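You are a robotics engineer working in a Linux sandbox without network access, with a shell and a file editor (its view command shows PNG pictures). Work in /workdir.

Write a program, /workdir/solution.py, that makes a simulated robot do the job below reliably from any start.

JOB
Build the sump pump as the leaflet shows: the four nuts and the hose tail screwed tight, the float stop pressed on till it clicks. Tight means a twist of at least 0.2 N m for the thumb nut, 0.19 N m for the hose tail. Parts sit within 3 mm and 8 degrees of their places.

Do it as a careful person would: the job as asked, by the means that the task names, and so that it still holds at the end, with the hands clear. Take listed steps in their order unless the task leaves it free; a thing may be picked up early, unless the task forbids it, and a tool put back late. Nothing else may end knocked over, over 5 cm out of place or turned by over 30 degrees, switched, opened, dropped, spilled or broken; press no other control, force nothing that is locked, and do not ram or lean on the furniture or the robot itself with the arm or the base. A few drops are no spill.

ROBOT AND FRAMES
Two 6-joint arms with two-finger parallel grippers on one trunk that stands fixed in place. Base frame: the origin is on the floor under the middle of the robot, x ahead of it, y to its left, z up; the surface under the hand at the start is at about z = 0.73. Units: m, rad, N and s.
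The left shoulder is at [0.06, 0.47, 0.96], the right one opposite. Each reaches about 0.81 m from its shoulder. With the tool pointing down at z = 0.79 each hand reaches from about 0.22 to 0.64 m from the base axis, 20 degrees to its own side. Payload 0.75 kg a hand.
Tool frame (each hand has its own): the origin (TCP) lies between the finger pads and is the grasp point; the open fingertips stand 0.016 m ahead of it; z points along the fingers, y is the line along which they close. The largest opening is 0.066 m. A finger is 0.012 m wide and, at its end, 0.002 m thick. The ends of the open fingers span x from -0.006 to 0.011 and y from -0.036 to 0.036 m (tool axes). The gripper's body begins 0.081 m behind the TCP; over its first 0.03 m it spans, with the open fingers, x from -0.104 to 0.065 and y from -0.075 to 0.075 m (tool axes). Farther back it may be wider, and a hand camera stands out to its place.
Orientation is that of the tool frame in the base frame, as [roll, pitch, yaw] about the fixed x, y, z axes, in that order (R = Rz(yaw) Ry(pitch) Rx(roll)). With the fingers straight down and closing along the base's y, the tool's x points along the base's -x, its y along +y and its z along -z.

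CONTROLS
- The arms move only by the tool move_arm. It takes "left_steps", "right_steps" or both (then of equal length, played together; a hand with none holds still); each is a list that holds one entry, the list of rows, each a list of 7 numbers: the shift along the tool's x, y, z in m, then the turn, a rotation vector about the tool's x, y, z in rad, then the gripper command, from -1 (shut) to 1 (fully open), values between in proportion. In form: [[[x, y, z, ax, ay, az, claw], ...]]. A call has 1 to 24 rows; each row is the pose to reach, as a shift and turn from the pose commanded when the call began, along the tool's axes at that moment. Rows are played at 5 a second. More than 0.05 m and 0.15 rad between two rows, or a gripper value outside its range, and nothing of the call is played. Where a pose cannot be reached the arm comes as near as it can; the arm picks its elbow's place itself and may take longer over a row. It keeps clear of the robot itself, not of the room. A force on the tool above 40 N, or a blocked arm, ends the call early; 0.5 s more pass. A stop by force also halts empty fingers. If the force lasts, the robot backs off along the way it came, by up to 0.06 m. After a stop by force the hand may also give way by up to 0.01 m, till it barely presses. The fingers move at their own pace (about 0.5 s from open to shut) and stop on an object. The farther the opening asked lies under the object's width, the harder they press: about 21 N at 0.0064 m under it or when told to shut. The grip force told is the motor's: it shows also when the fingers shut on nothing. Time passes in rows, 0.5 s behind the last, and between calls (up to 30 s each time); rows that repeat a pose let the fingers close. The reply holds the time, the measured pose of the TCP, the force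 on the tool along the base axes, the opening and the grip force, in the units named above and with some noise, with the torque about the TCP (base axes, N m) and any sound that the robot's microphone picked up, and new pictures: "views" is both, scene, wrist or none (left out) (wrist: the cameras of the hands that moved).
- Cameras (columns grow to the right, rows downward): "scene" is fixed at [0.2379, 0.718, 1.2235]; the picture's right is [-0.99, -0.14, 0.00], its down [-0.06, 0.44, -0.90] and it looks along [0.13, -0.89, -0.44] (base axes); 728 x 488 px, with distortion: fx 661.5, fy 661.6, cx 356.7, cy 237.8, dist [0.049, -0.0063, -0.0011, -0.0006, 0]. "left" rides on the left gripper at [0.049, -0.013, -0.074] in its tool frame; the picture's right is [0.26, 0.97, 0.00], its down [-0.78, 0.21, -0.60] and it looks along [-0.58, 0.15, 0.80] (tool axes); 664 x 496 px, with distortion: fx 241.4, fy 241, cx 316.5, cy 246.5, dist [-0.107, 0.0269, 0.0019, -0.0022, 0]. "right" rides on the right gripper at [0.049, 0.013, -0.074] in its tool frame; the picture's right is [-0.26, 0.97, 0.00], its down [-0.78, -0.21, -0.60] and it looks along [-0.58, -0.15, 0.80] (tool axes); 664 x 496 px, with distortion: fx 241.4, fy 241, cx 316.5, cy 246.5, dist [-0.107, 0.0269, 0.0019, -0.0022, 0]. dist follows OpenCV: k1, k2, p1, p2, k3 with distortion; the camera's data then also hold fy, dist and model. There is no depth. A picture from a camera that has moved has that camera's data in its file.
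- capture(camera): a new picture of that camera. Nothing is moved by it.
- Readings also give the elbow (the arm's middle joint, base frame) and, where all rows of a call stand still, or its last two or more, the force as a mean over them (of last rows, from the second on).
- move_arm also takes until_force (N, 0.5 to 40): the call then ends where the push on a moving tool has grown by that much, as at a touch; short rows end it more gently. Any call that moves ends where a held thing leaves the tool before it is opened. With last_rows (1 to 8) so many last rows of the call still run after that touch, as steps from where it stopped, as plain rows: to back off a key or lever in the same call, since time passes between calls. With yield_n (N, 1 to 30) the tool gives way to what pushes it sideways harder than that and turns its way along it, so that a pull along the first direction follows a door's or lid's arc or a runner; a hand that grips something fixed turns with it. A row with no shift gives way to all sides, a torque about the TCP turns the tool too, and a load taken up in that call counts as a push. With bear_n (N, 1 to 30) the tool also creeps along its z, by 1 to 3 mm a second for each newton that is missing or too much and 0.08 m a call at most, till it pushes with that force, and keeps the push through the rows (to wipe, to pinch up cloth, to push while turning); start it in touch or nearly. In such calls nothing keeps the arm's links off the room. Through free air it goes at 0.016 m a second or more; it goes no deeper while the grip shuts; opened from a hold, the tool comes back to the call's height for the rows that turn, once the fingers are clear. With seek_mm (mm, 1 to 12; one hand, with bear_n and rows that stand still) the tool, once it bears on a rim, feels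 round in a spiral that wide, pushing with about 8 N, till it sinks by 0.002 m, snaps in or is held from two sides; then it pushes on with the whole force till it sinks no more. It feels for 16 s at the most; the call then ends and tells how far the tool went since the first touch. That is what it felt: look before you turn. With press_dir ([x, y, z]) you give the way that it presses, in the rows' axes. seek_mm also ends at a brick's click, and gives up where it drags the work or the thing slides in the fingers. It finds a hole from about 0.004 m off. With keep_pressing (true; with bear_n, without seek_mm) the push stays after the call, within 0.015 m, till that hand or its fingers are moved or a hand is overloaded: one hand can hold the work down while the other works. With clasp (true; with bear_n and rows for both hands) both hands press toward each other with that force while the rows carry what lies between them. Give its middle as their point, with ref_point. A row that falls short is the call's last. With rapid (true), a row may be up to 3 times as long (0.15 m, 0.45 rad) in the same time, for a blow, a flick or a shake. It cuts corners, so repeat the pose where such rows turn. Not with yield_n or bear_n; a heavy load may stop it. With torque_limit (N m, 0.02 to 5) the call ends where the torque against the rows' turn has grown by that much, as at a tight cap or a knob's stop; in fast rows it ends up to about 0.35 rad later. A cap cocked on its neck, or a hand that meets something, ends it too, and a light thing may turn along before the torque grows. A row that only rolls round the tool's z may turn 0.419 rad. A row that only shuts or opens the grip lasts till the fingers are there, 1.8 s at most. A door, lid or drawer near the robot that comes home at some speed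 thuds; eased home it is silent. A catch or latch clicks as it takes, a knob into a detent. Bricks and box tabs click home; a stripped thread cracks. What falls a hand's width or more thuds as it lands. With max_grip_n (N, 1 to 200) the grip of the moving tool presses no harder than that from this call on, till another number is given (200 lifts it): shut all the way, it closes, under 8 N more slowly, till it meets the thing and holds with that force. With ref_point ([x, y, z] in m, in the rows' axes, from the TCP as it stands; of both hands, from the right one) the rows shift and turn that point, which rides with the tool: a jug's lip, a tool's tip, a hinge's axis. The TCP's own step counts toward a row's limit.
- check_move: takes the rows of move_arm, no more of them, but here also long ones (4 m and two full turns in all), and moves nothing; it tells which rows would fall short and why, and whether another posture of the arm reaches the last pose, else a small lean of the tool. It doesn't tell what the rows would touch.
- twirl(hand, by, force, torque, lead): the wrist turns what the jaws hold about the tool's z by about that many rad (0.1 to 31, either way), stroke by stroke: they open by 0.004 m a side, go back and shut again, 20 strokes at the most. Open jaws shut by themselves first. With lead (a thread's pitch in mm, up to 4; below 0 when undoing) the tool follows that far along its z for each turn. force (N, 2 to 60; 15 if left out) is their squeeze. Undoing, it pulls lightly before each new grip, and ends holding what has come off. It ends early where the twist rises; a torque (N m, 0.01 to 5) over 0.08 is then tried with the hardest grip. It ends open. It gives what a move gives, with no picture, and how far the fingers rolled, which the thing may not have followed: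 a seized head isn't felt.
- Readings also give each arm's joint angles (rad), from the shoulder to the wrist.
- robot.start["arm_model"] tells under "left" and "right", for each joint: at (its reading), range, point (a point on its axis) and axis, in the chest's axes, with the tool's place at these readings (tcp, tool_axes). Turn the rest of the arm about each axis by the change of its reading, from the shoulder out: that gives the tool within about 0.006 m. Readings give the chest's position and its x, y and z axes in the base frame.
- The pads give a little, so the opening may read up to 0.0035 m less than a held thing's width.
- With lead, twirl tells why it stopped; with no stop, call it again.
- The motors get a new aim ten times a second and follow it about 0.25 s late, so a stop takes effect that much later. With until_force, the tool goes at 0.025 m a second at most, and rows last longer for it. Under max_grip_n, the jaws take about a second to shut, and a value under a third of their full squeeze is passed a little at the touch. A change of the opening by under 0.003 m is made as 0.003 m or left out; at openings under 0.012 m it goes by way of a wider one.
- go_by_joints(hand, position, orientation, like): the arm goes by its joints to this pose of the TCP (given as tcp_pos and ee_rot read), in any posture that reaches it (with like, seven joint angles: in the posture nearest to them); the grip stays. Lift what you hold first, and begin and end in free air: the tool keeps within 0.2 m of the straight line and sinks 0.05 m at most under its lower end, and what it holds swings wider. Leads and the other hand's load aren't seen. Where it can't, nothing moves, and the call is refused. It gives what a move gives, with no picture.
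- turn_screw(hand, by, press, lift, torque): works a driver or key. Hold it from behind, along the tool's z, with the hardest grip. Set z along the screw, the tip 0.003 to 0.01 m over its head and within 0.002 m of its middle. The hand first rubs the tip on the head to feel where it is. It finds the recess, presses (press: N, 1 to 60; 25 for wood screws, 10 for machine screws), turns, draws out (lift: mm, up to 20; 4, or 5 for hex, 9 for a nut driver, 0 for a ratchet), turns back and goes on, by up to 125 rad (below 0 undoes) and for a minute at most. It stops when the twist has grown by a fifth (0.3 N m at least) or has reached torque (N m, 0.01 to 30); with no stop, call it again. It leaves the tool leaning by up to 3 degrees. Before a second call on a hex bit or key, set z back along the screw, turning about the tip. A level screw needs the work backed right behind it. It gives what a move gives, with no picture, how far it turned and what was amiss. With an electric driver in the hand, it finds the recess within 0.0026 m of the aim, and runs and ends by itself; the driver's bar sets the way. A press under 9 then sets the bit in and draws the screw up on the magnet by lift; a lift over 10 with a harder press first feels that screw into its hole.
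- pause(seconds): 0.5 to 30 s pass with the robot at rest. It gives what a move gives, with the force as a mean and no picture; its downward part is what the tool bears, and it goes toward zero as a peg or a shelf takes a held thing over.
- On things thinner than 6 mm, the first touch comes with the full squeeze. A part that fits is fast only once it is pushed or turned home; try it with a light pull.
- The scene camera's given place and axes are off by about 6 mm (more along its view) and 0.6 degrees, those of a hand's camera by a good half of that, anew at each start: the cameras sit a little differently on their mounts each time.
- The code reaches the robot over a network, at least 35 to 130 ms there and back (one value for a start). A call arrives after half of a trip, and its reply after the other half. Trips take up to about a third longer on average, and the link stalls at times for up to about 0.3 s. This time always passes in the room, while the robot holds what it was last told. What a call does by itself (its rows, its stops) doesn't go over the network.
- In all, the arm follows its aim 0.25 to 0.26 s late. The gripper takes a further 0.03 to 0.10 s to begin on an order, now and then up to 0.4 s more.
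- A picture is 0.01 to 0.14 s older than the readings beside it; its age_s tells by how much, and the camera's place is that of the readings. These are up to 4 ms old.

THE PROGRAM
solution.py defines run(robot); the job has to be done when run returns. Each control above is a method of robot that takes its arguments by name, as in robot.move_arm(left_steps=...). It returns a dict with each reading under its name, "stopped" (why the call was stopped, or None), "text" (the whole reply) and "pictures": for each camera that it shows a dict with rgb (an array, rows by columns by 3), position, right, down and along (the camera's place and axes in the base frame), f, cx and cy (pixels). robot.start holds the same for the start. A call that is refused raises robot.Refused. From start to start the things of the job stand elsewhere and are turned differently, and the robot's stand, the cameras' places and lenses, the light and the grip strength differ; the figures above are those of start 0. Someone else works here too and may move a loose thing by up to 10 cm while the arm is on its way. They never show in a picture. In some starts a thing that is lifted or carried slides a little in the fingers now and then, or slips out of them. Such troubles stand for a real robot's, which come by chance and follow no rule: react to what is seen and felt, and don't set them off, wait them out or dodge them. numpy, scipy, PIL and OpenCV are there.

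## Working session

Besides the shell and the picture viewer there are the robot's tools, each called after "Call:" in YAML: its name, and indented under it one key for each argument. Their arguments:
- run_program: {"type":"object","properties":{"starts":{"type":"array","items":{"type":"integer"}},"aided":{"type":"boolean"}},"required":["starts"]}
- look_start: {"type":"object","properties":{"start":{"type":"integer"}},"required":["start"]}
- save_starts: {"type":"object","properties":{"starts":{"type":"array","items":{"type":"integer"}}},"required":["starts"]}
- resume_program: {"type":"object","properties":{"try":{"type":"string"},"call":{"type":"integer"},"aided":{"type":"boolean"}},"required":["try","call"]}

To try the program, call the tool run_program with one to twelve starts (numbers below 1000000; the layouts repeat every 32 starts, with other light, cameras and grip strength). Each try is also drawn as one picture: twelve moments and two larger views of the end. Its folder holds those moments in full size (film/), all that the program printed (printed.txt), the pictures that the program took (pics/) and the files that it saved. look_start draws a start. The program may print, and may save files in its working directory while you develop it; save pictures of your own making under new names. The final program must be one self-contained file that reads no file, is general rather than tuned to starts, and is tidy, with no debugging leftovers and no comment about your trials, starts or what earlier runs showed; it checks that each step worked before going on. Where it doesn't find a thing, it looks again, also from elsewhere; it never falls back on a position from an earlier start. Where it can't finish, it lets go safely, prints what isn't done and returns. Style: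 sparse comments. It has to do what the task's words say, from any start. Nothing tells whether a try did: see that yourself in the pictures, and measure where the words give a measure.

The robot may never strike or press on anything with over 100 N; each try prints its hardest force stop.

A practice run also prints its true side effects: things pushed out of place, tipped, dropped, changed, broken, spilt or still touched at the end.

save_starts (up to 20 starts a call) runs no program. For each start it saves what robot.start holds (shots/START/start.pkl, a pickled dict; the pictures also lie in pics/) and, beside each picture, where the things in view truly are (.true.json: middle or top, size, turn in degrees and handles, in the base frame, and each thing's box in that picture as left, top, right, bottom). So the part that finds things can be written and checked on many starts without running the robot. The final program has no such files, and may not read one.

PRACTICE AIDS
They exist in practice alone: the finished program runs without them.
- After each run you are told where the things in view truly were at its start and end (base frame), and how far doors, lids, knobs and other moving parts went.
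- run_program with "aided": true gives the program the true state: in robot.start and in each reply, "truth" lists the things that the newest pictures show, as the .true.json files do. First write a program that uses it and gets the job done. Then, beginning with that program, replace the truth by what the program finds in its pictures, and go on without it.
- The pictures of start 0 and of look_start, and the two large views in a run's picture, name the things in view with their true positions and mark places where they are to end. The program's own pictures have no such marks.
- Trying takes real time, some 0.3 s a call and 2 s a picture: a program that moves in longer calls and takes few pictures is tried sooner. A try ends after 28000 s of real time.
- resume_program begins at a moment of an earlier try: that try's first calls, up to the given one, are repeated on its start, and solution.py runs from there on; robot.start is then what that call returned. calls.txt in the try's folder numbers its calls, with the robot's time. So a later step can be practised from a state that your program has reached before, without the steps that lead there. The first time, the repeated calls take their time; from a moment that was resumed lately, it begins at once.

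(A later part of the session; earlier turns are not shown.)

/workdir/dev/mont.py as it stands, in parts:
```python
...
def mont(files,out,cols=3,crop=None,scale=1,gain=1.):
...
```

```bash
cd /workdir; cat src/c_vision.py src/d_kin.py
```

```text
# ---------------------------------------------------------------- pictures

class View:
    """A picture, the pose of its camera and a mask of the pixels that nothing of the hand covers."""

    def __init__(self, pic, T=None):
        self.rgb = np.asarray(pic['rgb'])
        self.f = np.array([pic['f'], pic.get('fy', pic['f'])])
        self.c = np.array([pic['cx'], pic['cy']])
        self.dist = np.array(pic.get('dist', [0.0] * 5), float)
        u, _, v = np.linalg.svd(np.array([pic['right'], pic['down'], pic['along']], float).T)
        self.T = pose(u @ v, pic['position']) if T is None else T
        self.size = np.array(self.rgb.shape[1::-1])
        self.free = np.ones(self.rgb.shape[:2], np.uint8)
        self.tone = np.log(cv2.GaussianBlur(self.rgb.astype(np.float32), (0, 0), 0.6) + 45)

    def lens(self, Q):
        z = np.maximum(Q[..., 2], 1e-4)
        x, y = np.clip(Q[..., 0] / z, -4, 4), np.clip(Q[..., 1] / z, -4, 4)
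        k1, k2, p1, p2 = self.dist[:4]
        r2 = x * x + y * y
        s = 1 + r2 * (k1 + k2 * r2)
        return np.stack([x * s + 2 * p1 * x * y + p2 * (r2 + 2 * x * x),
                         y * s + 2 * p2 * x * y + p1 * (r2 + 2 * y * y)], -1) * self.f + self.c

    def project(self, P):
        return self.lens(apply(inv(self.T), P))

    def rays(self, uv):
        K = np.array([[self.f[0], 0, self.c[0]], [0, self.f[1], self.c[1]], [0, 0, 1]])
        n = cv2.undistortPointsIter(np.asarray(uv, float).reshape(-1, 1, 2), K, self.dist, None, None, (3, 30, 1e-6))
        return unit(np.c_[n[:, 0], np.ones(len(n))]) @ self.T[:3, :3].T

    def at_height(self, uv, z):
        r, eye = self.rays(uv), self.T[:3, 3]
        return eye + r * (z - eye[2]) / np.minimum(r[:, 2:], -1e-3)

    def shows(self, uv, margin=3):
        inside = ((uv >= margin) & (uv < self.size - 1 - margin)).all(-1)
        k = np.where(inside[..., None], uv + 0.5, 0).astype(int)
        return inside & (self.free[k[..., 1], k[..., 0]] > 0)


def sample(img, uv):
    flat = np.asarray(uv, np.float32).reshape(-1, 2)
    n = len(flat)
    grid = np.resize(flat, (n // 512 + 1, 512, 2))
    out = cv2.remap(img, grid, None, cv2.INTER_LINEAR, borderMode=cv2.BORDER_REPLICATE)
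    return out.reshape(-1, *img.shape[2:])[:n].reshape(*np.shape(uv)[:-1], *img.shape[2:])


class Edges:
    """The visible edge points of a shape at a pose, with the picture's edge strength across each of them."""

    def __init__(self, view, shape, T, reach, others=()):
        C = inv(view.T) @ T
        eye = inv(C)[:3, 3]
        P, tangent, weight, curve = shape.outline(eye, 3.0 * norm(eye - shape.middle) / view.f[0])
        Q = apply(C, P)
        uv = view.lens(Q)
        ok = view.shows(uv) & (Q[:, 2] > 0.01)
        self.total = weight.sum()
        ok[ok] = ~shape.hides(eye, P[ok])
        for other, To in others:
            O = inv(To) @ T
            ok[ok] = ~other.hides(apply(O, eye), apply(O, P[ok]))
        self.index = np.flatnonzero(ok)
        self.P, self.weight, self.curve, self.uv, Q = P[ok], weight[ok], curve[ok], uv[ok], Q[ok]
        slope = np.stack([view.lens(Q + 1e-5 * a) - self.uv for a in C[:3, :3].T], -1) / 1e-5
        along = unit(np.einsum('nij,nj->ni', slope, tangent[ok]))
        self.normal = along[:, ::-1] * [1, -1]
        g = np.einsum('ni,nij->nj', self.normal, slope)
        self.J = np.c_[g, np.cross(self.P, g)]
        self.d = np.arange(-reach, reach + 0.1, 0.5)
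        across = np.r_[self.d[0] - [1, 0.5], self.d, self.d[-1] + [0.5, 1]]
        grid = (self.uv[:, None, None] + across[:, None, None] * self.normal[:, None, None]
                + np.array([-2.0, -1, 0, 1, 2])[:, None] * along[:, None, None])
        tone = sample(view.tone, grid).mean(2)
        change = (tone[:, 4:] - tone[:, :-4] + 2 * (tone[:, 3:-1] - tone[:, 1:-3])) / 4
        grey = change.mean(-1)
        self.strength = np.sqrt(grey ** 2 + 4 * ((change - grey[..., None]) ** 2).mean(-1))
        self.strength *= view.shows(grid[:, 2:-2, 2], 1)
        S = self.strength
        lo, mid, hi = S[:, :-2], S[:, 1:-1], S[:, 2:]
        self.peak = np.where((mid > lo) & (mid >= hi) & (lo > 0) & (hi > 0), mid ** 2 / (mid ** 2 + 0.03 ** 2), 0)
        self.peak *= np.sqrt(mid / (ndimage.maximum_filter1d(S, 13, axis=1)[:, 1:-1] + 1e-9))
        self.where = self.d[1:-1] + 0.25 * (hi - lo) / np.maximum(2 * mid - lo - hi, 1e-9) * (self.peak > 0)

    def match(self, expected, spread):
        """Where each point's edge probably lies, and how sure that is."""
        p = self.peak * np.exp(-0.5 * ((self.where - expected[:, None]) / spread) ** 2)
        s = p.sum(1)
        return (p * self.where).sum(1) / (s + 1e-9), s / (s + 0.15)

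    def support(self, tolerance=0.8):
        if not len(self.P):
            return np.zeros(0)
        return (self.peak * np.exp(-0.5 * (self.where / tolerance) ** 2)).max(1)


class Fit:
    """A pose found in pictures: score is the mean support of its edges, count their number, cov its covariance."""

    def __init__(self, T, score, count, cov):
        self.T, self.score, self.count, self.cov = T, score, count, cov
        self.p, self.axis = T[:3, 3], T[:3, 2]


def fit(views, shape, T, sigma, spreads=(4, 2, 1), prior=None, others=()):
    """Lay a shape on the pictures' edges. sigma: how far each of its six freedoms may stray from the prior."""
    prior = T if prior is None else prior
    sigma = np.asarray(sigma, float)
    info = np.diag(sigma ** -2.0) if sigma.ndim == 1 else np.linalg.inv(sigma)
    H = info
    for spread in spreads:
        edges = [e for e in (Edges(v, shape, T, int(2.5 * spread + 2), others) for v in views) if len(e.P)]
        if not edges:
            break
        x, off = np.zeros(6), gap(prior, T)
        for s in spread * np.array([1, 1, 0.85, 0.7, 0.6]):
            H, b = info.copy(), -info @ off
            for e in edges:
                d, sure = e.match(e.J @ x, s)
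                w = e.weight * sure / (1 + s * s)
                H += e.J.T @ (e.J * w[:, None])
                b += e.J.T @ (w * d)
            x = np.linalg.solve(H, b)
        T = T @ step(x)
    edges = [Edges(v, shape, T, 4, others) for v in views]
    count = sum(e.weight.sum() for e in edges)
    return Fit(T, sum(e.weight @ e.support() for e in edges) / (count + 4), count, np.linalg.inv(H))


# ---------------------------------------------------------------- kinematics

UPPER, CRANK, FORE, HAND = 0.30585, 0.19596, 0.3, 0.1997
LOW = np.array([-3.05, -1.81, 0.04, -3.05, -1.83, -3.05])
HIGH = np.array([3.05, 1.2217, 3.1, 3.05, 2.19, 3.05])
DOWN = np.diag([-1.0, 1, -1])


def links(shoulder, q):
    """The tool's pose, and a point on each joint's axis with that axis."""
    R0 = rot(Z * q[0])
    R2 = R0 @ rot(Y * (q[1] + q[2]))
    R3 = R2 @ rot(Z * q[3])
    R5 = R3 @ rot(Y * q[4]) @ rot(Z * q[5])
    elbow = shoulder + UPPER * R0 @ [np.sin(q[1] + CRANK), 0, np.cos(q[1] + CRANK)]
    wrist = elbow + FORE * R2[:, 2]
    points = np.array([shoulder, shoulder, elbow, wrist, wrist, wrist])
    axes = np.array([Z, R0[:, 1], R0[:, 1], R2[:, 2], R3[:, 1], R5[:, 2]])
    return pose(R5, wrist + HAND * R5[:, 2]), points, axes


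def jacobian(shoulder, q, point):
    _, points, axes = links(shoulder, q)
    return np.c_[np.cross(axes, point - points), axes].T


def solve(shoulder, T):
    """The joint angles for a tool pose, elbow up; None where the arm is too short."""
    w = T[:3, 3] - HAND * T[:3, 2] - shoulder
    c = (w @ w - UPPER ** 2 - FORE ** 2) / (2 * UPPER * FORE)
    if abs(c) >= 1:
        return None
    bend = np.arccos(c)
    lean = np.arctan2(np.hypot(w[0], w[1]), w[2]) - np.arctan2(FORE * np.sin(bend), UPPER + FORE * c)
    M = (rot(Z * heading(w)) @ rot(Y * (lean + bend))).T @ T[:3, :3]
    return np.array([heading(w), lean - CRANK, bend + CRANK, np.arctan2(M[1, 2], M[0, 2]),
                     np.arccos(np.clip(M[2, 2], -1, 1)), np.arctan2(M[2, 1], -M[2, 0])])
```

```bash
cd /workdir; cat dev/lib.py dev/mont.py dev/rec.py dev/xarm.py dev/foot_geo.py; cat tools_truth.py
```

```text
import glob,json,pickle,sys,os,time
from PIL import Image,ImageDraw
for _f in sorted(glob.glob('/workdir/src/*.py')): exec(compile(open(_f).read(),_f,'exec'))
sys.path.insert(0,'/workdir/dev')
from mont import mont,zoom
np.set_printoptions(precision=2,suppress=True,linewidth=200)
def loadpic(path):
    p=json.load(open(path.replace('.png','.json'))); p['rgb']=np.array(Image.open(path).convert('RGB')); return p
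def load(path): 
    v=View(loadpic(path)); v.path=path; return v
def overlay(view,items,box=None,s=3,gain=1.3,pad=12,others=()):
    E=[Edges(view,sh,T,4,others) for sh,T in items]
    if box is None:
        uv=np.concatenate([e.uv for e in E]+[view.project(items[0][1][:3,3])[None]]); box=(*np.maximum(uv.min(0)-pad,0).astype(int),*np.minimum(uv.max(0)+pad,view.size).astype(int))
    box=tuple(int(b) for b in box)
    if s is None or s>20: s=max(1,int((s or 400)/max(box[2]-box[0],box[3]-box[1])))
    im=zoom(view.rgb,box,s,None,gain,step=1000); d=ImageDraw.Draw(im)
    for e in E:
        for (u,v),q,w in zip((e.uv+.5-box[:2])*s,e.support(),e.weight):
            if w>0.05: d.rectangle([u-.5,v-.5,u+.5,v+.5],fill=(0,255,0) if q>.4 else (255,0,255))
    return np.array(im)
def refine(make,g,obs,free,sigma,iters=8,spreads=None,gs=2.,verbose=True):
    """obs: list of [view,T]; g dict of geometry"""
    g0=dict(g); g=dict(g)
    for it in range(iters):
        s=(spreads or [2,1.5,1.2,1,1,.8,.8,.8,.8,.8,.8,.8])[it]
        sh=make(**g); var=[make(**{**g,k:g[k]+1e-4}) for k in free]
        n=len(free)+6*len(obs); H=np.zeros((n,n)); b=np.zeros(n); sc=[]
        for i,(v,T) in enumerate(obs):
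            e=Edges(v,sh,T,int(2.5*s+2)); C=inv(v.T)@T; eye=inv(C)[:3,3]; sp=3.0*norm(eye-sh.middle)/v.f[0]
            J=np.zeros((len(e.P),n))
            for j,u in enumerate(var):
                P=u.outline(eye,sp)[0]
                if len(P)==len(sh.outline(eye,sp)[0]): J[:,j]=((P[e.index]-e.P)*e.J[:,:3]).sum(1)/1e-4
            o=len(free)+6*i; J[:,o:o+6]=e.J
            d,sure=e.match(np.zeros(len(e.P)),s); w=e.weight*sure
            H+=J.T@(J*w[:,None]); b+=J.T@(w*d); H[o:o+6,o:o+6]+=np.diag(np.asarray(sigma)**-2.); sc.append(e.weight@e.support()/e.weight.sum())
        for j,k in enumerate(free): H[j,j]+=gs**-2; b[j]-=(g[k]-g0[k])*gs**-2
        x=np.linalg.solve(H,b)
        for j,k in enumerate(free): g[k]+=x[j]
        for i,o in enumerate(obs): o[1]=o[1]@step(x[len(free)+6*i:][:6])
    if verbose:
        sd=np.sqrt(np.diag(np.linalg.inv(H))); print(', '.join(f'{k}={g[k]:.2f}({sd[j]:.2f})' for j,k in enumerate(free))); print('scores',np.array(sc))
    return g
def dark_fingers(v):
    m=np.ones(v.rgb.shape[:2],np.uint8)
    poly=[[(0,345),(241,217),(255,236),(225,430),(200,496),(0,496)],[(386,180),(664,204),(664,496),(500,496),(495,420),(387,208)],[(0,470),(664,455),(664,496),(0,496)]]
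    if 'left' in v.path: poly=[[(0,215),(241,187),(240,218),(135,450),(130,496),(0,496)],[(391,240),(401,226),(664,352),(664,496),(440,496),(420,430)],[(0,455),(664,470),(664,496),(0,496)]]
    for p in poly: cv2.fillPoly(m,[np.array(p)],0)
    v.free=cv2.erode(m,np.ones((7,7),np.uint8)); return v
import sys
from PIL import Image, ImageDraw
def mont(files,out,cols=3,crop=None,scale=1,gain=1.):
    ims=[Image.open(f).convert('RGB') if isinstance(f,str) else Image.fromarray(f) for f in files]
    if crop: ims=[i.crop(crop) for i in ims]
    if scale!=1: ims=[i.resize((int(i.width*scale),int(i.height*scale)),Image.LANCZOS) for i in ims]
    if gain!=1: ims=[i.point(lambda v:255*(v/255)**(1/gain)) for i in ims]
    w=max(i.width for i in ims);h=max(i.height for i in ims)
    m=Image.new('RGB',(w*cols,h*((len(ims)+cols-1)//cols)))
    for k,i in enumerate(ims):
        if isinstance(files[k],str): ImageDraw.Draw(i).text((3,3),files[k].split('/')[-1],fill=(0,255,255))
        m.paste(i,((k%cols)*w,(k//cols)*h))
    m.save(out)
def zoom(f,box,s,out,gain=1.3,step=10):
    i=(Image.open(f).convert('RGB') if isinstance(f,str) else Image.fromarray(f)).crop(box); i=i.resize((i.width*s,i.height*s),Image.BICUBIC).point(lambda v:255*(v/255)**(1/gain))
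    d=ImageDraw.Draw(i)
    for x in range(-(-box[0]//step)*step,box[2],step):
        X=(x+.5-box[0])*s; d.line([X,0,X,5],fill=(0,255,255)); 
        if x%(2*step)==0: d.text((X+2,4),str(x),fill=(0,255,255))
    for y in range(-(-box[1]//step)*step,box[3],step):
        Y=(y+.5-box[1])*s; d.line([0,Y,5,Y],fill=(0,255,255)); 
        if y%(2*step)==0: d.text((6,Y-5),str(y),fill=(0,255,255))
    if out: i.save(out)
    return i
import pickle
class Rec:
    """logs all calls; pictures are referenced by their number per camera"""
    def __init__(s,robot):
        s.robot=robot; s.Refused=robot.Refused; s.start=robot.start; s.n={}; s.f=open('log.pkl','wb'); s.calls=0; s.tag=None; s.put('start',{},robot.start)
    def put(s,name,kw,r):
        d={k:v for k,v in r.items() if k!='pictures'}; d['pics']={}
        for c,p in (r.get('pictures') or {}).items():
            d['pics'][c]=s.n.get(c,0); p['number']=s.n.get(c,0); s.n[c]=s.n.get(c,0)+1
        pickle.dump((name,kw,d,s.tag),s.f); s.f.flush()
    def __getattr__(s,name):
        def f(**kw):
            r=getattr(s.robot,name)(**kw); s.calls+=1; s.put(name,kw,r); return r
        return f
def readlog(d):
    import glob
    L=[]; f=open(d+'/log.pkl','rb'); files={c:sorted(glob.glob(d+f'/pics/*_{c}.png'),key=lambda a:int(a.split('/')[-1].split('_')[0])) for c in('left','right','scene')}
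    while True:
        try: L.append(pickle.load(f))
        except EOFError: break
        L[-1][2]['files']={c:files[c][k] for c,k in L[-1][2]['pics'].items() if k<len(files[c])}
    return L
exec(open('/workdir/dev/lib.py').read())
from rec import *
SH={'left':np.array([.06,.47,.96]),'right':np.array([.06,-.47,.96])}
def readT(r,n): return pose(Rotation.from_euler('xyz',r[n+'_ee_rot']).as_matrix(),r[n+'_tcp_pos'])
def readq(r,n):
    q=np.array(r[n+'_joint angles'])[[0,1,3,4,5,6]]
    return q*([-1,1,1,-1,1,-1] if n=='left' else 1)
def okq(q): return q is not None and (q>LOW+.03).all() and (q<HIGH-.03).all() and q[2]>.4 and q[4]>.25
class XArm:
    def __init__(s,robot,n): s.r=robot; s.n=n; s.sh=SH[n]; s.last=robot.start; s.T=readT(s.last,n); s.g=1.
    def sync(s,T):
        s.r.tag=(s.n,T); s.last=s.r.go_by_joints(hand=s.n,position=T[:3,3].tolist(),orientation=Rotation.from_matrix(T[:3,:3]).as_euler('xyz').tolist()); s.T=T
    def rows(s,P,g=None,**kw):
        s.g=s.g if g is None else g
        s.r.tag=(s.n,P[-1])
        s.last=s.r.move_arm(**{s.n+'_steps':[[[*gap(s.T,T).tolist(),s.g] for T in P]]},**kw); s.T=P[-1]
        ex=[l for l in s.last['text'].split('\n') if not l.startswith(('left_','right_','chest','t:','left joints','right joints'))]
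        if ex: print('   !!',ex)
    def go(s,T,g=None,hold=0,st=.04,n=1,**kw):
        x=gap(s.T,T); n=max(n,int(np.ceil(max(norm(x[:3])/st,norm(x[3:])/.14))))
        P=[s.T@step(x*k/n) for k in range(1,n+1)]+[T]*hold
        while len(P)>24: s.rows(P[:20]); P=P[20:]
        s.rows(P,g,**kw)
    def show(s,tag=''):
        l=s.last; M=readT(l,s.n)
        print(tag,'t',l['t'],'err',((M-s.T)[:3,3]*1e3).round(1),'dq',((solve(s.sh,M)-solve(s.sh,s.T))*1e3).round(1),'F',l[s.n+'_wrist_force'],'M',l[s.n+'_moment'],'w',l[s.n+'_grip_width'],l[s.n+'_grip_force'])
exec(open('/workdir/dev/lib.py').read())
def foot(px=-4.4,pa=119.3,pb=67.3,pz=-0.7,sx=0.4,sy=-56.8,sa=30.7,sb=6,ox=91.5,oy=-34.3,oa=18.5,ob=6.1,lz=0.1,bz=17.2,br=25.,hr=4.5,t=47.5,cr=8.,cz=18.,sr=2.7,tr=3.,tz0=45.,tz1=59.,tz=60.5,tt=2.2,rx=-98.,rcr=9.,rcz=6.,rr=4.5,rz=80.,rr2=3.,rz2=95.,rt=2.5):
    s=Shape().block((px,0),(pa,pb),-10,pz).frame((px,0),(pa,pb),pz,.5).frame((sx,sy),(sa,sb),lz).frame((ox,oy),(oa,ob),lz)
    s.tube(br,0,bz,hr).ring(br,bz).ring(hr,bz)
    for i,j in itertools.product((1,-1),(1,-1)):
        at=(i*t,j*t); s.drum(cr,0,cz,at=at).drum(sr,cz,tz0,at=at,ends=(0,0)).drum(tr,tz0,tz1,at=at,ends=(1,0)).ring(tt,tz,at)
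    at=(rx,0); s.drum(rcr,0,rcz,at=at).drum(rr,rcz,rz,at=at,ends=(0,1)).drum(rr2,rz,rz2-1,at=at,ends=(0,0)).ring(rt,rz2,at)
    return s
import inspect
def defaults(f): return {k:float(p.default) for k,p in inspect.signature(f).parameters.items()}
if __name__=='__main__':
    f=sorted(glob.glob('runs/007_start0/pics/0*t.png'))[2:13]
    T0=pose(rot(Z*-89*DEG),[.427,-.157,.752])@shift([.0044,0,0])
    obs=[]; sh=foot()
    for a in f:
        v=dark_fingers(load(a)); best=None; t=time.time()
        for e in ([-1.8,-4.3,0],[-1.8,-2.5,1.5],[0,-4,0]):
          for d in ([0,0,0],[0,0,-.008],[.005,0,-.005],[0,.005,-.005]):
            T=shift(d)@turn(np.array(e)*DEG,v.T[:3,3])@T0
            r=fit([v],sh,T,[.02]*3+[.1]*3,(10,7,4,2,1))
            if best is None or r.score>best.score: best=r
        print(a[-13:],round(best.score,2),best.count,np.degrees(rotvec(best.T[:3,:3]@T0[:3,:3].T)),time.time()-t); obs.append([v,best.T])
    g=defaults(foot)
    g=refine(foot,g,obs,[k for k in g if k not in('pa','lz')],[.02]*3+[.1]*3,12)
    pickle.dump((g,[(v.path,T) for v,T in obs]),open('dev/foot_g.pkl','wb'))
    mont([overlay(v,[(foot(**g),T)],(130,0,510,290),2) for v,T in obs[1:10:2]+obs[6:7]],'pics/a.png',2)
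import json,glob,sys
def truth(s):
    d={}
    for c in ('scene','right','left'):
        for t in json.load(open(f'shots/{s}/pics/000_{c}.true.json'))['things']:
            d[(t['name'],tuple(t['centre']))]=t
    return list(d.values())
if __name__=='__main__':
  for s in sys.argv[1:]:
    print('--',s)
    for t in truth(s): print('  ',t['name'],t['centre'],t['size'],t['yaw'],t['tilt'],{k:v for k,v in t.items() if k not in('name','centre','size','yaw','tilt','box')})
```

View /workdir/start0/pics/000_scene.png

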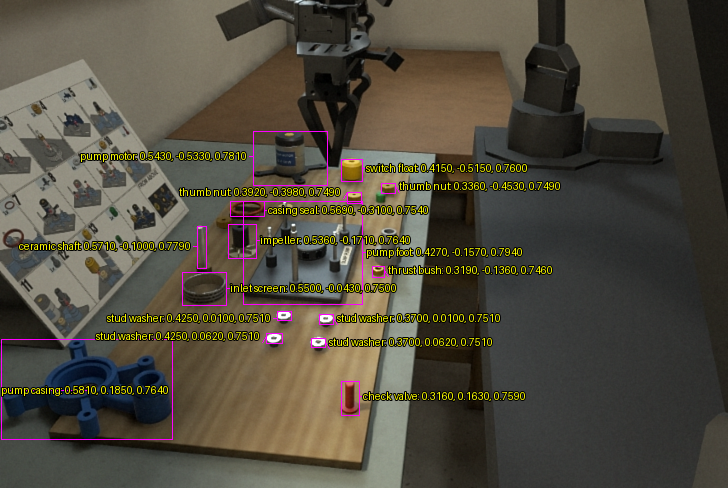

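```bash
cd /workdir; cat solution.py; cat dev/errfit.py dev/collect1.py; python3 tools_truth.py 0; ls runs/007_start0/pics | grep png | tr '\n' ' '
```

```text
exec(open('/workdir/dev/xarm.py').read())
def run(robot):
    robot=Rec(robot); rng=np.random.default_rng(int(robot.start['left_tcp_pos'][0]*1e4))
    foot=[t for t in robot.start['truth'] if t['name']=='pump foot'][0]; f=np.array(foot['centre'])*[1,1,0]+[0,0,.76]
    A=[XArm(robot,'right'),XArm(robot,'left')]
    home={a.n:pose(DOWN,[.3,a.sh[1]*.85,1.0]) for a in A}
    for a in A: a.sync(home[a.n]); a.show('sync')
    for a in A:
        k=0
        for tries in range(5000):
            psi=heading(f-a.sh); tilt=rng.uniform(-10,35)*DEG; 
            R=rot(Z*psi)@rot(-Y*tilt)@rot(X*rng.uniform(-20,20)*DEG)@DOWN@rot(Z*rng.uniform(-2.4,2.4))
            p=f+rng.uniform(-1,1,3)*[.07,.07,0]-R[:,2]*rng.uniform(.13,.22)
            T=pose(R,p)
            if p[2]<.885 or p[0]>.53 or not all(okq(solve(a.sh,a.T@step(gap(a.T,T)*u))) for u in np.linspace(0,1,12)): continue
            if abs(solve(a.sh,T)[5]-solve(a.sh,a.T)[5])>2: continue
            a.go(T,hold=1,views='wrist'); a.show('far')
            for j in range(3):
                d=rng.normal(size=3)*rng.choice([.001,.003,.008]); T=shift(d)@a.T
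                if okq(solve(a.sh,T)):
                    a.go(T,hold=1,views='wrist' if j==1 else 'none'); a.show(f'  small {(d*1e3).round(1)}')
            k+=1
            if k>=16: break
        a.go(pose(a.T[:3,:3],a.T[:3,3]*[1,1,0]+[0,0,.98])) if okq(solve(a.sh,pose(a.T[:3,:3],a.T[:3,3]*[1,1,0]+[0,0,.98]))) else 0
        a.sync(home[a.n])
exec(open('/workdir/dev/xarm.py').read())
from scipy.optimize import least_squares
O=pickle.load(open('/tmp/c1.pkl','rb'))+pickle.load(open('/tmp/c2.pkl','rb'))
def grav(sh,q,mc=(0.,0,-.1)):
    T,p,a=links(sh,q)
    masses=[(0.8,p[1]+.68*(p[2]-p[1]),1),(0.3,p[2]+.3*(p[3]-p[2]),2),(.4,p[2]+.85*(p[3]-p[2]),3),(.8,apply(T,mc),5)]
    t=np.zeros(6)
    for m,c,j in masses: t[:j+1]+=np.cross(a[:j+1],c-p[:j+1])@[0,0,-9.81*m]
    return t
class gn:
    def __init__(s,res,x):
        for it in range(4):
            r=res(x)
            if it<2: J=np.array([(res(x+1e-6*e)-r)/1e-6 for e in np.eye(len(x))]).T
            w=(1+r*r/4)**-.25 if it else r*0+1
            x=x-np.linalg.lstsq(J*w[:,None],r*w,rcond=None)[0]
        s.x=x
logs={}
for o in O:
    L=logs.setdefault(o['run'],None) or readlog(o['run']); logs[o['run']]=L
    o['qc']=solve(SH[o['n']],L[o['k']][3][1]); o['g']=grav(SH[o['n']],o['q'],(-.015,0,-.11))
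    # last motion direction per joint
    d=np.zeros(6); 
    for k in range(o['k'],0,-1):
        dq=readq(L[k][2],o['n'])-readq(L[k-1][2],o['n']); m=(d==0)&(abs(dq)>.004); d[m]=np.sign(dq[m])
    o['dir']=d; o['rel']=inv(o['cam'])@o['T']; o['mount']=inv(o['M'])@o['cam']
def run(feats,verbose=True):
  tot=[]
  for r in logs:
    D=[o for o in O if o['run']==r and o['score']>.55]
    mounts={n:[o['mount'] for o in D if o['n']==n] for n in SH}
    mounts={n:pose(Rotation.from_matrix([m[:3,:3] for m in v]).mean().as_matrix(),np.mean([m[:3,3] for m in v],0)) for n,v in mounts.items()}
    nf=len(feats); per=12+nf
    def res(x,raw=False):
        F=D[0]['T0']@step([x[0],x[1],x[3],0,0,x[2]]); out=[]
        for o in D:
            y=x[4:][(o['n']=='left')*per:][:per]; dq=y[:6].copy()
            for (j,f),c in zip(feats,y[12:]): dq[j]+=c*f(o,j)
            T=links(SH[o['n']],o['q']+dq)[0]@step(y[6:12])@mounts[o['n']]
            e=gap(F,T@o['rel']); e=np.r_[F[:3,:3]@e[:3]/.0005,F[:3,:3]@e[3:]/.002]; out.append(e)
        if raw: return np.array(out)*([.5]*3+[.002/DEG]*3)
        pr=np.r_[[.05]*6,[.003]*3,[.006]*3,[.05]*nf]
        return np.r_[np.ravel(out),x[:4]/[.001,.001,.01,.002],x[4:]/np.r_[pr,pr]]
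    s=gn(res,np.zeros(4+2*per)); e=res(s.x,True); tot.append(e)
    if verbose:
      print(r[-7:],'foot',s.x[:4]*[1e3,1e3,1/DEG,1e3],'rms',e.std(0))
      for i,n in enumerate(('right','left')):
        y=s.x[4:][i*per:][:per]; print('    ',n[0],'off',y[:6]/DEG,'mount',y[6:9]*1e3,y[9:12]/DEG,'f',y[12:]/DEG)
  print('ALL',np.concatenate(tot).std(0))
if __name__=='__main__':
  run([])
  G=lambda o,j:o['g'][j]; S=lambda o,j:np.tanh(o['g'][j]/.03); Dr=lambda o,j:o['dir'][j]
  run([(j,G) for j in(1,2,3,4)]+[(j,S) for j in(3,4,5)]+[(j,Dr) for j in range(6)])
exec(open('/workdir/dev/xarm.py').read())
from foot_geo import foot
g=pickle.load(open('dev/foot_g.pkl','rb'))[0]; g.update(rz=85,rz2=95); sh=foot(**g)
out=[]
for run in sys.argv[2:]:
    L=readlog(run); ft=[t for t in L[0][2]['truth'] if t['name']=='pump foot'][0]
    T0=pose(rot(Z*ft['yaw']*DEG),[*ft['centre'][:2],.752])@shift([.005,0,0])
    last={}; prevq={}
    for k,(name,kw,d,tag) in enumerate(L[1:]):
        n,Tc=tag
        if n not in d['files']: continue
        v=dark_fingers(load(d['files'][n])); q=readq(d,n); _,pts,ax=links(SH[n],q); best=None
        def T_of(dq): return links(SH[n],q)[0]@inv(links(SH[n],q+dq)[0])@T0
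        c=([last[n]] if n in last else [])+[np.array([0,a,0,r,b,0])*DEG for a in(0,1) for b in (3,0,-3) for r in (0,-2.5,2.5)]
        for dq in c:
            r=fit([v],sh,T_of(dq),[.02]*3+[.1]*3,(10,7,4,2,1,.8))
            if best is None or r.score>best.score: best=r
            if best.score>.66: break
        if best.score>.55:
            true=T0@inv(best.T)@readT(d,n); qq=solve(SH[n],true)
            if qq is not None: last[n]=wrap(qq-q)
        out.append(dict(run=run,n=n,k=k+1,q=q,M=readT(d,n),cam=v.T,T=best.T,T0=T0,score=best.score,cov=best.cov,path=v.path,count=best.count))
    print(run,np.array([o['score'] for o in out if o['run']==run]))
pickle.dump(out,open(sys.argv[1],'wb'))
-- 0
   pump foot [0.427, -0.157, 0.794] [0.24, 0.136, 0.105] -89.0 0 {'foot_top_z': [0.742, 0.847]}
   inlet screen [0.55, -0.043, 0.75] [0.058, 0.058, 0.017] -95.0 0 {'foot_top_z': [0.742, 0.759]}
   ceramic shaft [0.571, -0.1, 0.779] [0.008, 0.008, 0.074] -89.0 0 {'foot_top_z': [0.742, 0.816]}
   thrust bush [0.319, -0.136, 0.746] [0.017, 0.017, 0.009] 70.0 0 {'foot_top_z': [0.742, 0.751]}
   pump casing [0.581, 0.185, 0.764] [0.162, 0.112, 0.044] 168.0 0 {'foot_top_z': [0.742, 0.786]}
   impeller [0.536, -0.171, 0.764] [0.044, 0.044, 0.044] 13.0 0 {'foot_top_z': [0.742, 0.786]}
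   casing seal [0.569, -0.31, 0.754] [0.059, 0.059, 0.005] -89.0 0 {'foot_top_z': [0.752, 0.757]}
   pump motor [0.543, -0.533, 0.781] [0.116, 0.116, 0.078] 164.0 0 {'foot_top_z': [0.742, 0.82]}
   stud washer [0.425, 0.01, 0.751] [0.018, 0.018, 0.002] -89.0 0 {'foot_top_z': [0.75, 0.752]}
   stud washer [0.425, 0.062, 0.751] [0.018, 0.018, 0.002] -89.0 0 {'foot_top_z': [0.75, 0.752]}
   stud washer [0.37, 0.01, 0.751] [0.018, 0.018, 0.002] -89.0 0 {'foot_top_z': [0.75, 0.752]}
   stud washer [0.37, 0.062, 0.751] [0.018, 0.018, 0.002] -89.0 0 {'foot_top_z': [0.75, 0.752]}
   check valve [0.316, 0.163, 0.759] [0.019, 0.019, 0.034] 38.0 0 {'foot_top_z': [0.742, 0.776]}
   switch float [0.415, -0.515, 0.76] [0.042, 0.042, 0.036] -21.0 0 {'foot_top_z': [0.742, 0.778]}
   thumb nut [0.336, -0.453, 0.749] [0.026, 0.026, 0.014] -96.0 0 {'foot_top_z': [0.742, 0.756]}
   thumb nut [0.392, -0.398, 0.749] [0.026, 0.026, 0.014] 144.0 0 {'foot_top_z': [0.742, 0.756]}
000_left.png 000_right.png 000_scene.png 002_right.png 003_right.png 005_right.png 006_right.png 007_right.png 009_right.png 010_right.png 012_right.png 013_right.png 014_right.png 016_right.png 019_right.png 020_right.png 021_right.png 025_right.png 026_right.png 030_right.png 031_right.png 035_right.png 036_right.png 040_right.png 041_right.png 045_right.png 046_right.png 050_right.png 051_right.png 055_right.png 056_right.png 062_left.png 063_left.png 064_left.png 068_left.png 069_left.png 071_left.png 075_left.png 076_left.png 077_left.png 
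```

```bash
cd /workdir; python3 -c "
import sys; sys.path.insert(0,'dev')
from mont import *
P='runs/007_start0/pics/'
mont([P+f for f in ['025_right.png','026_right.png','030_right.png','031_right.png','035_right.png','036_right.png']],'pics/a.png',2,crop=(120,0,560,280),scale=2,gain=1.3)
mont([P+f for f in ['040_right.png','041_right.png','045_right.png','046_right.png','050_right.png','051_right.png']],'pics/b.png',2,crop=(120,0,560,280),scale=2,gain=1.3)
mont([P+f for f in ['055_right.png','056_right.png','062_left.png','063_left.png','064_left.png','069_left.png','076_left.png','077_left.png']],'pics/c.png',2,crop=(120,0,560,280),scale=2,gain=1.3)
"
```

```text
(no output)
```

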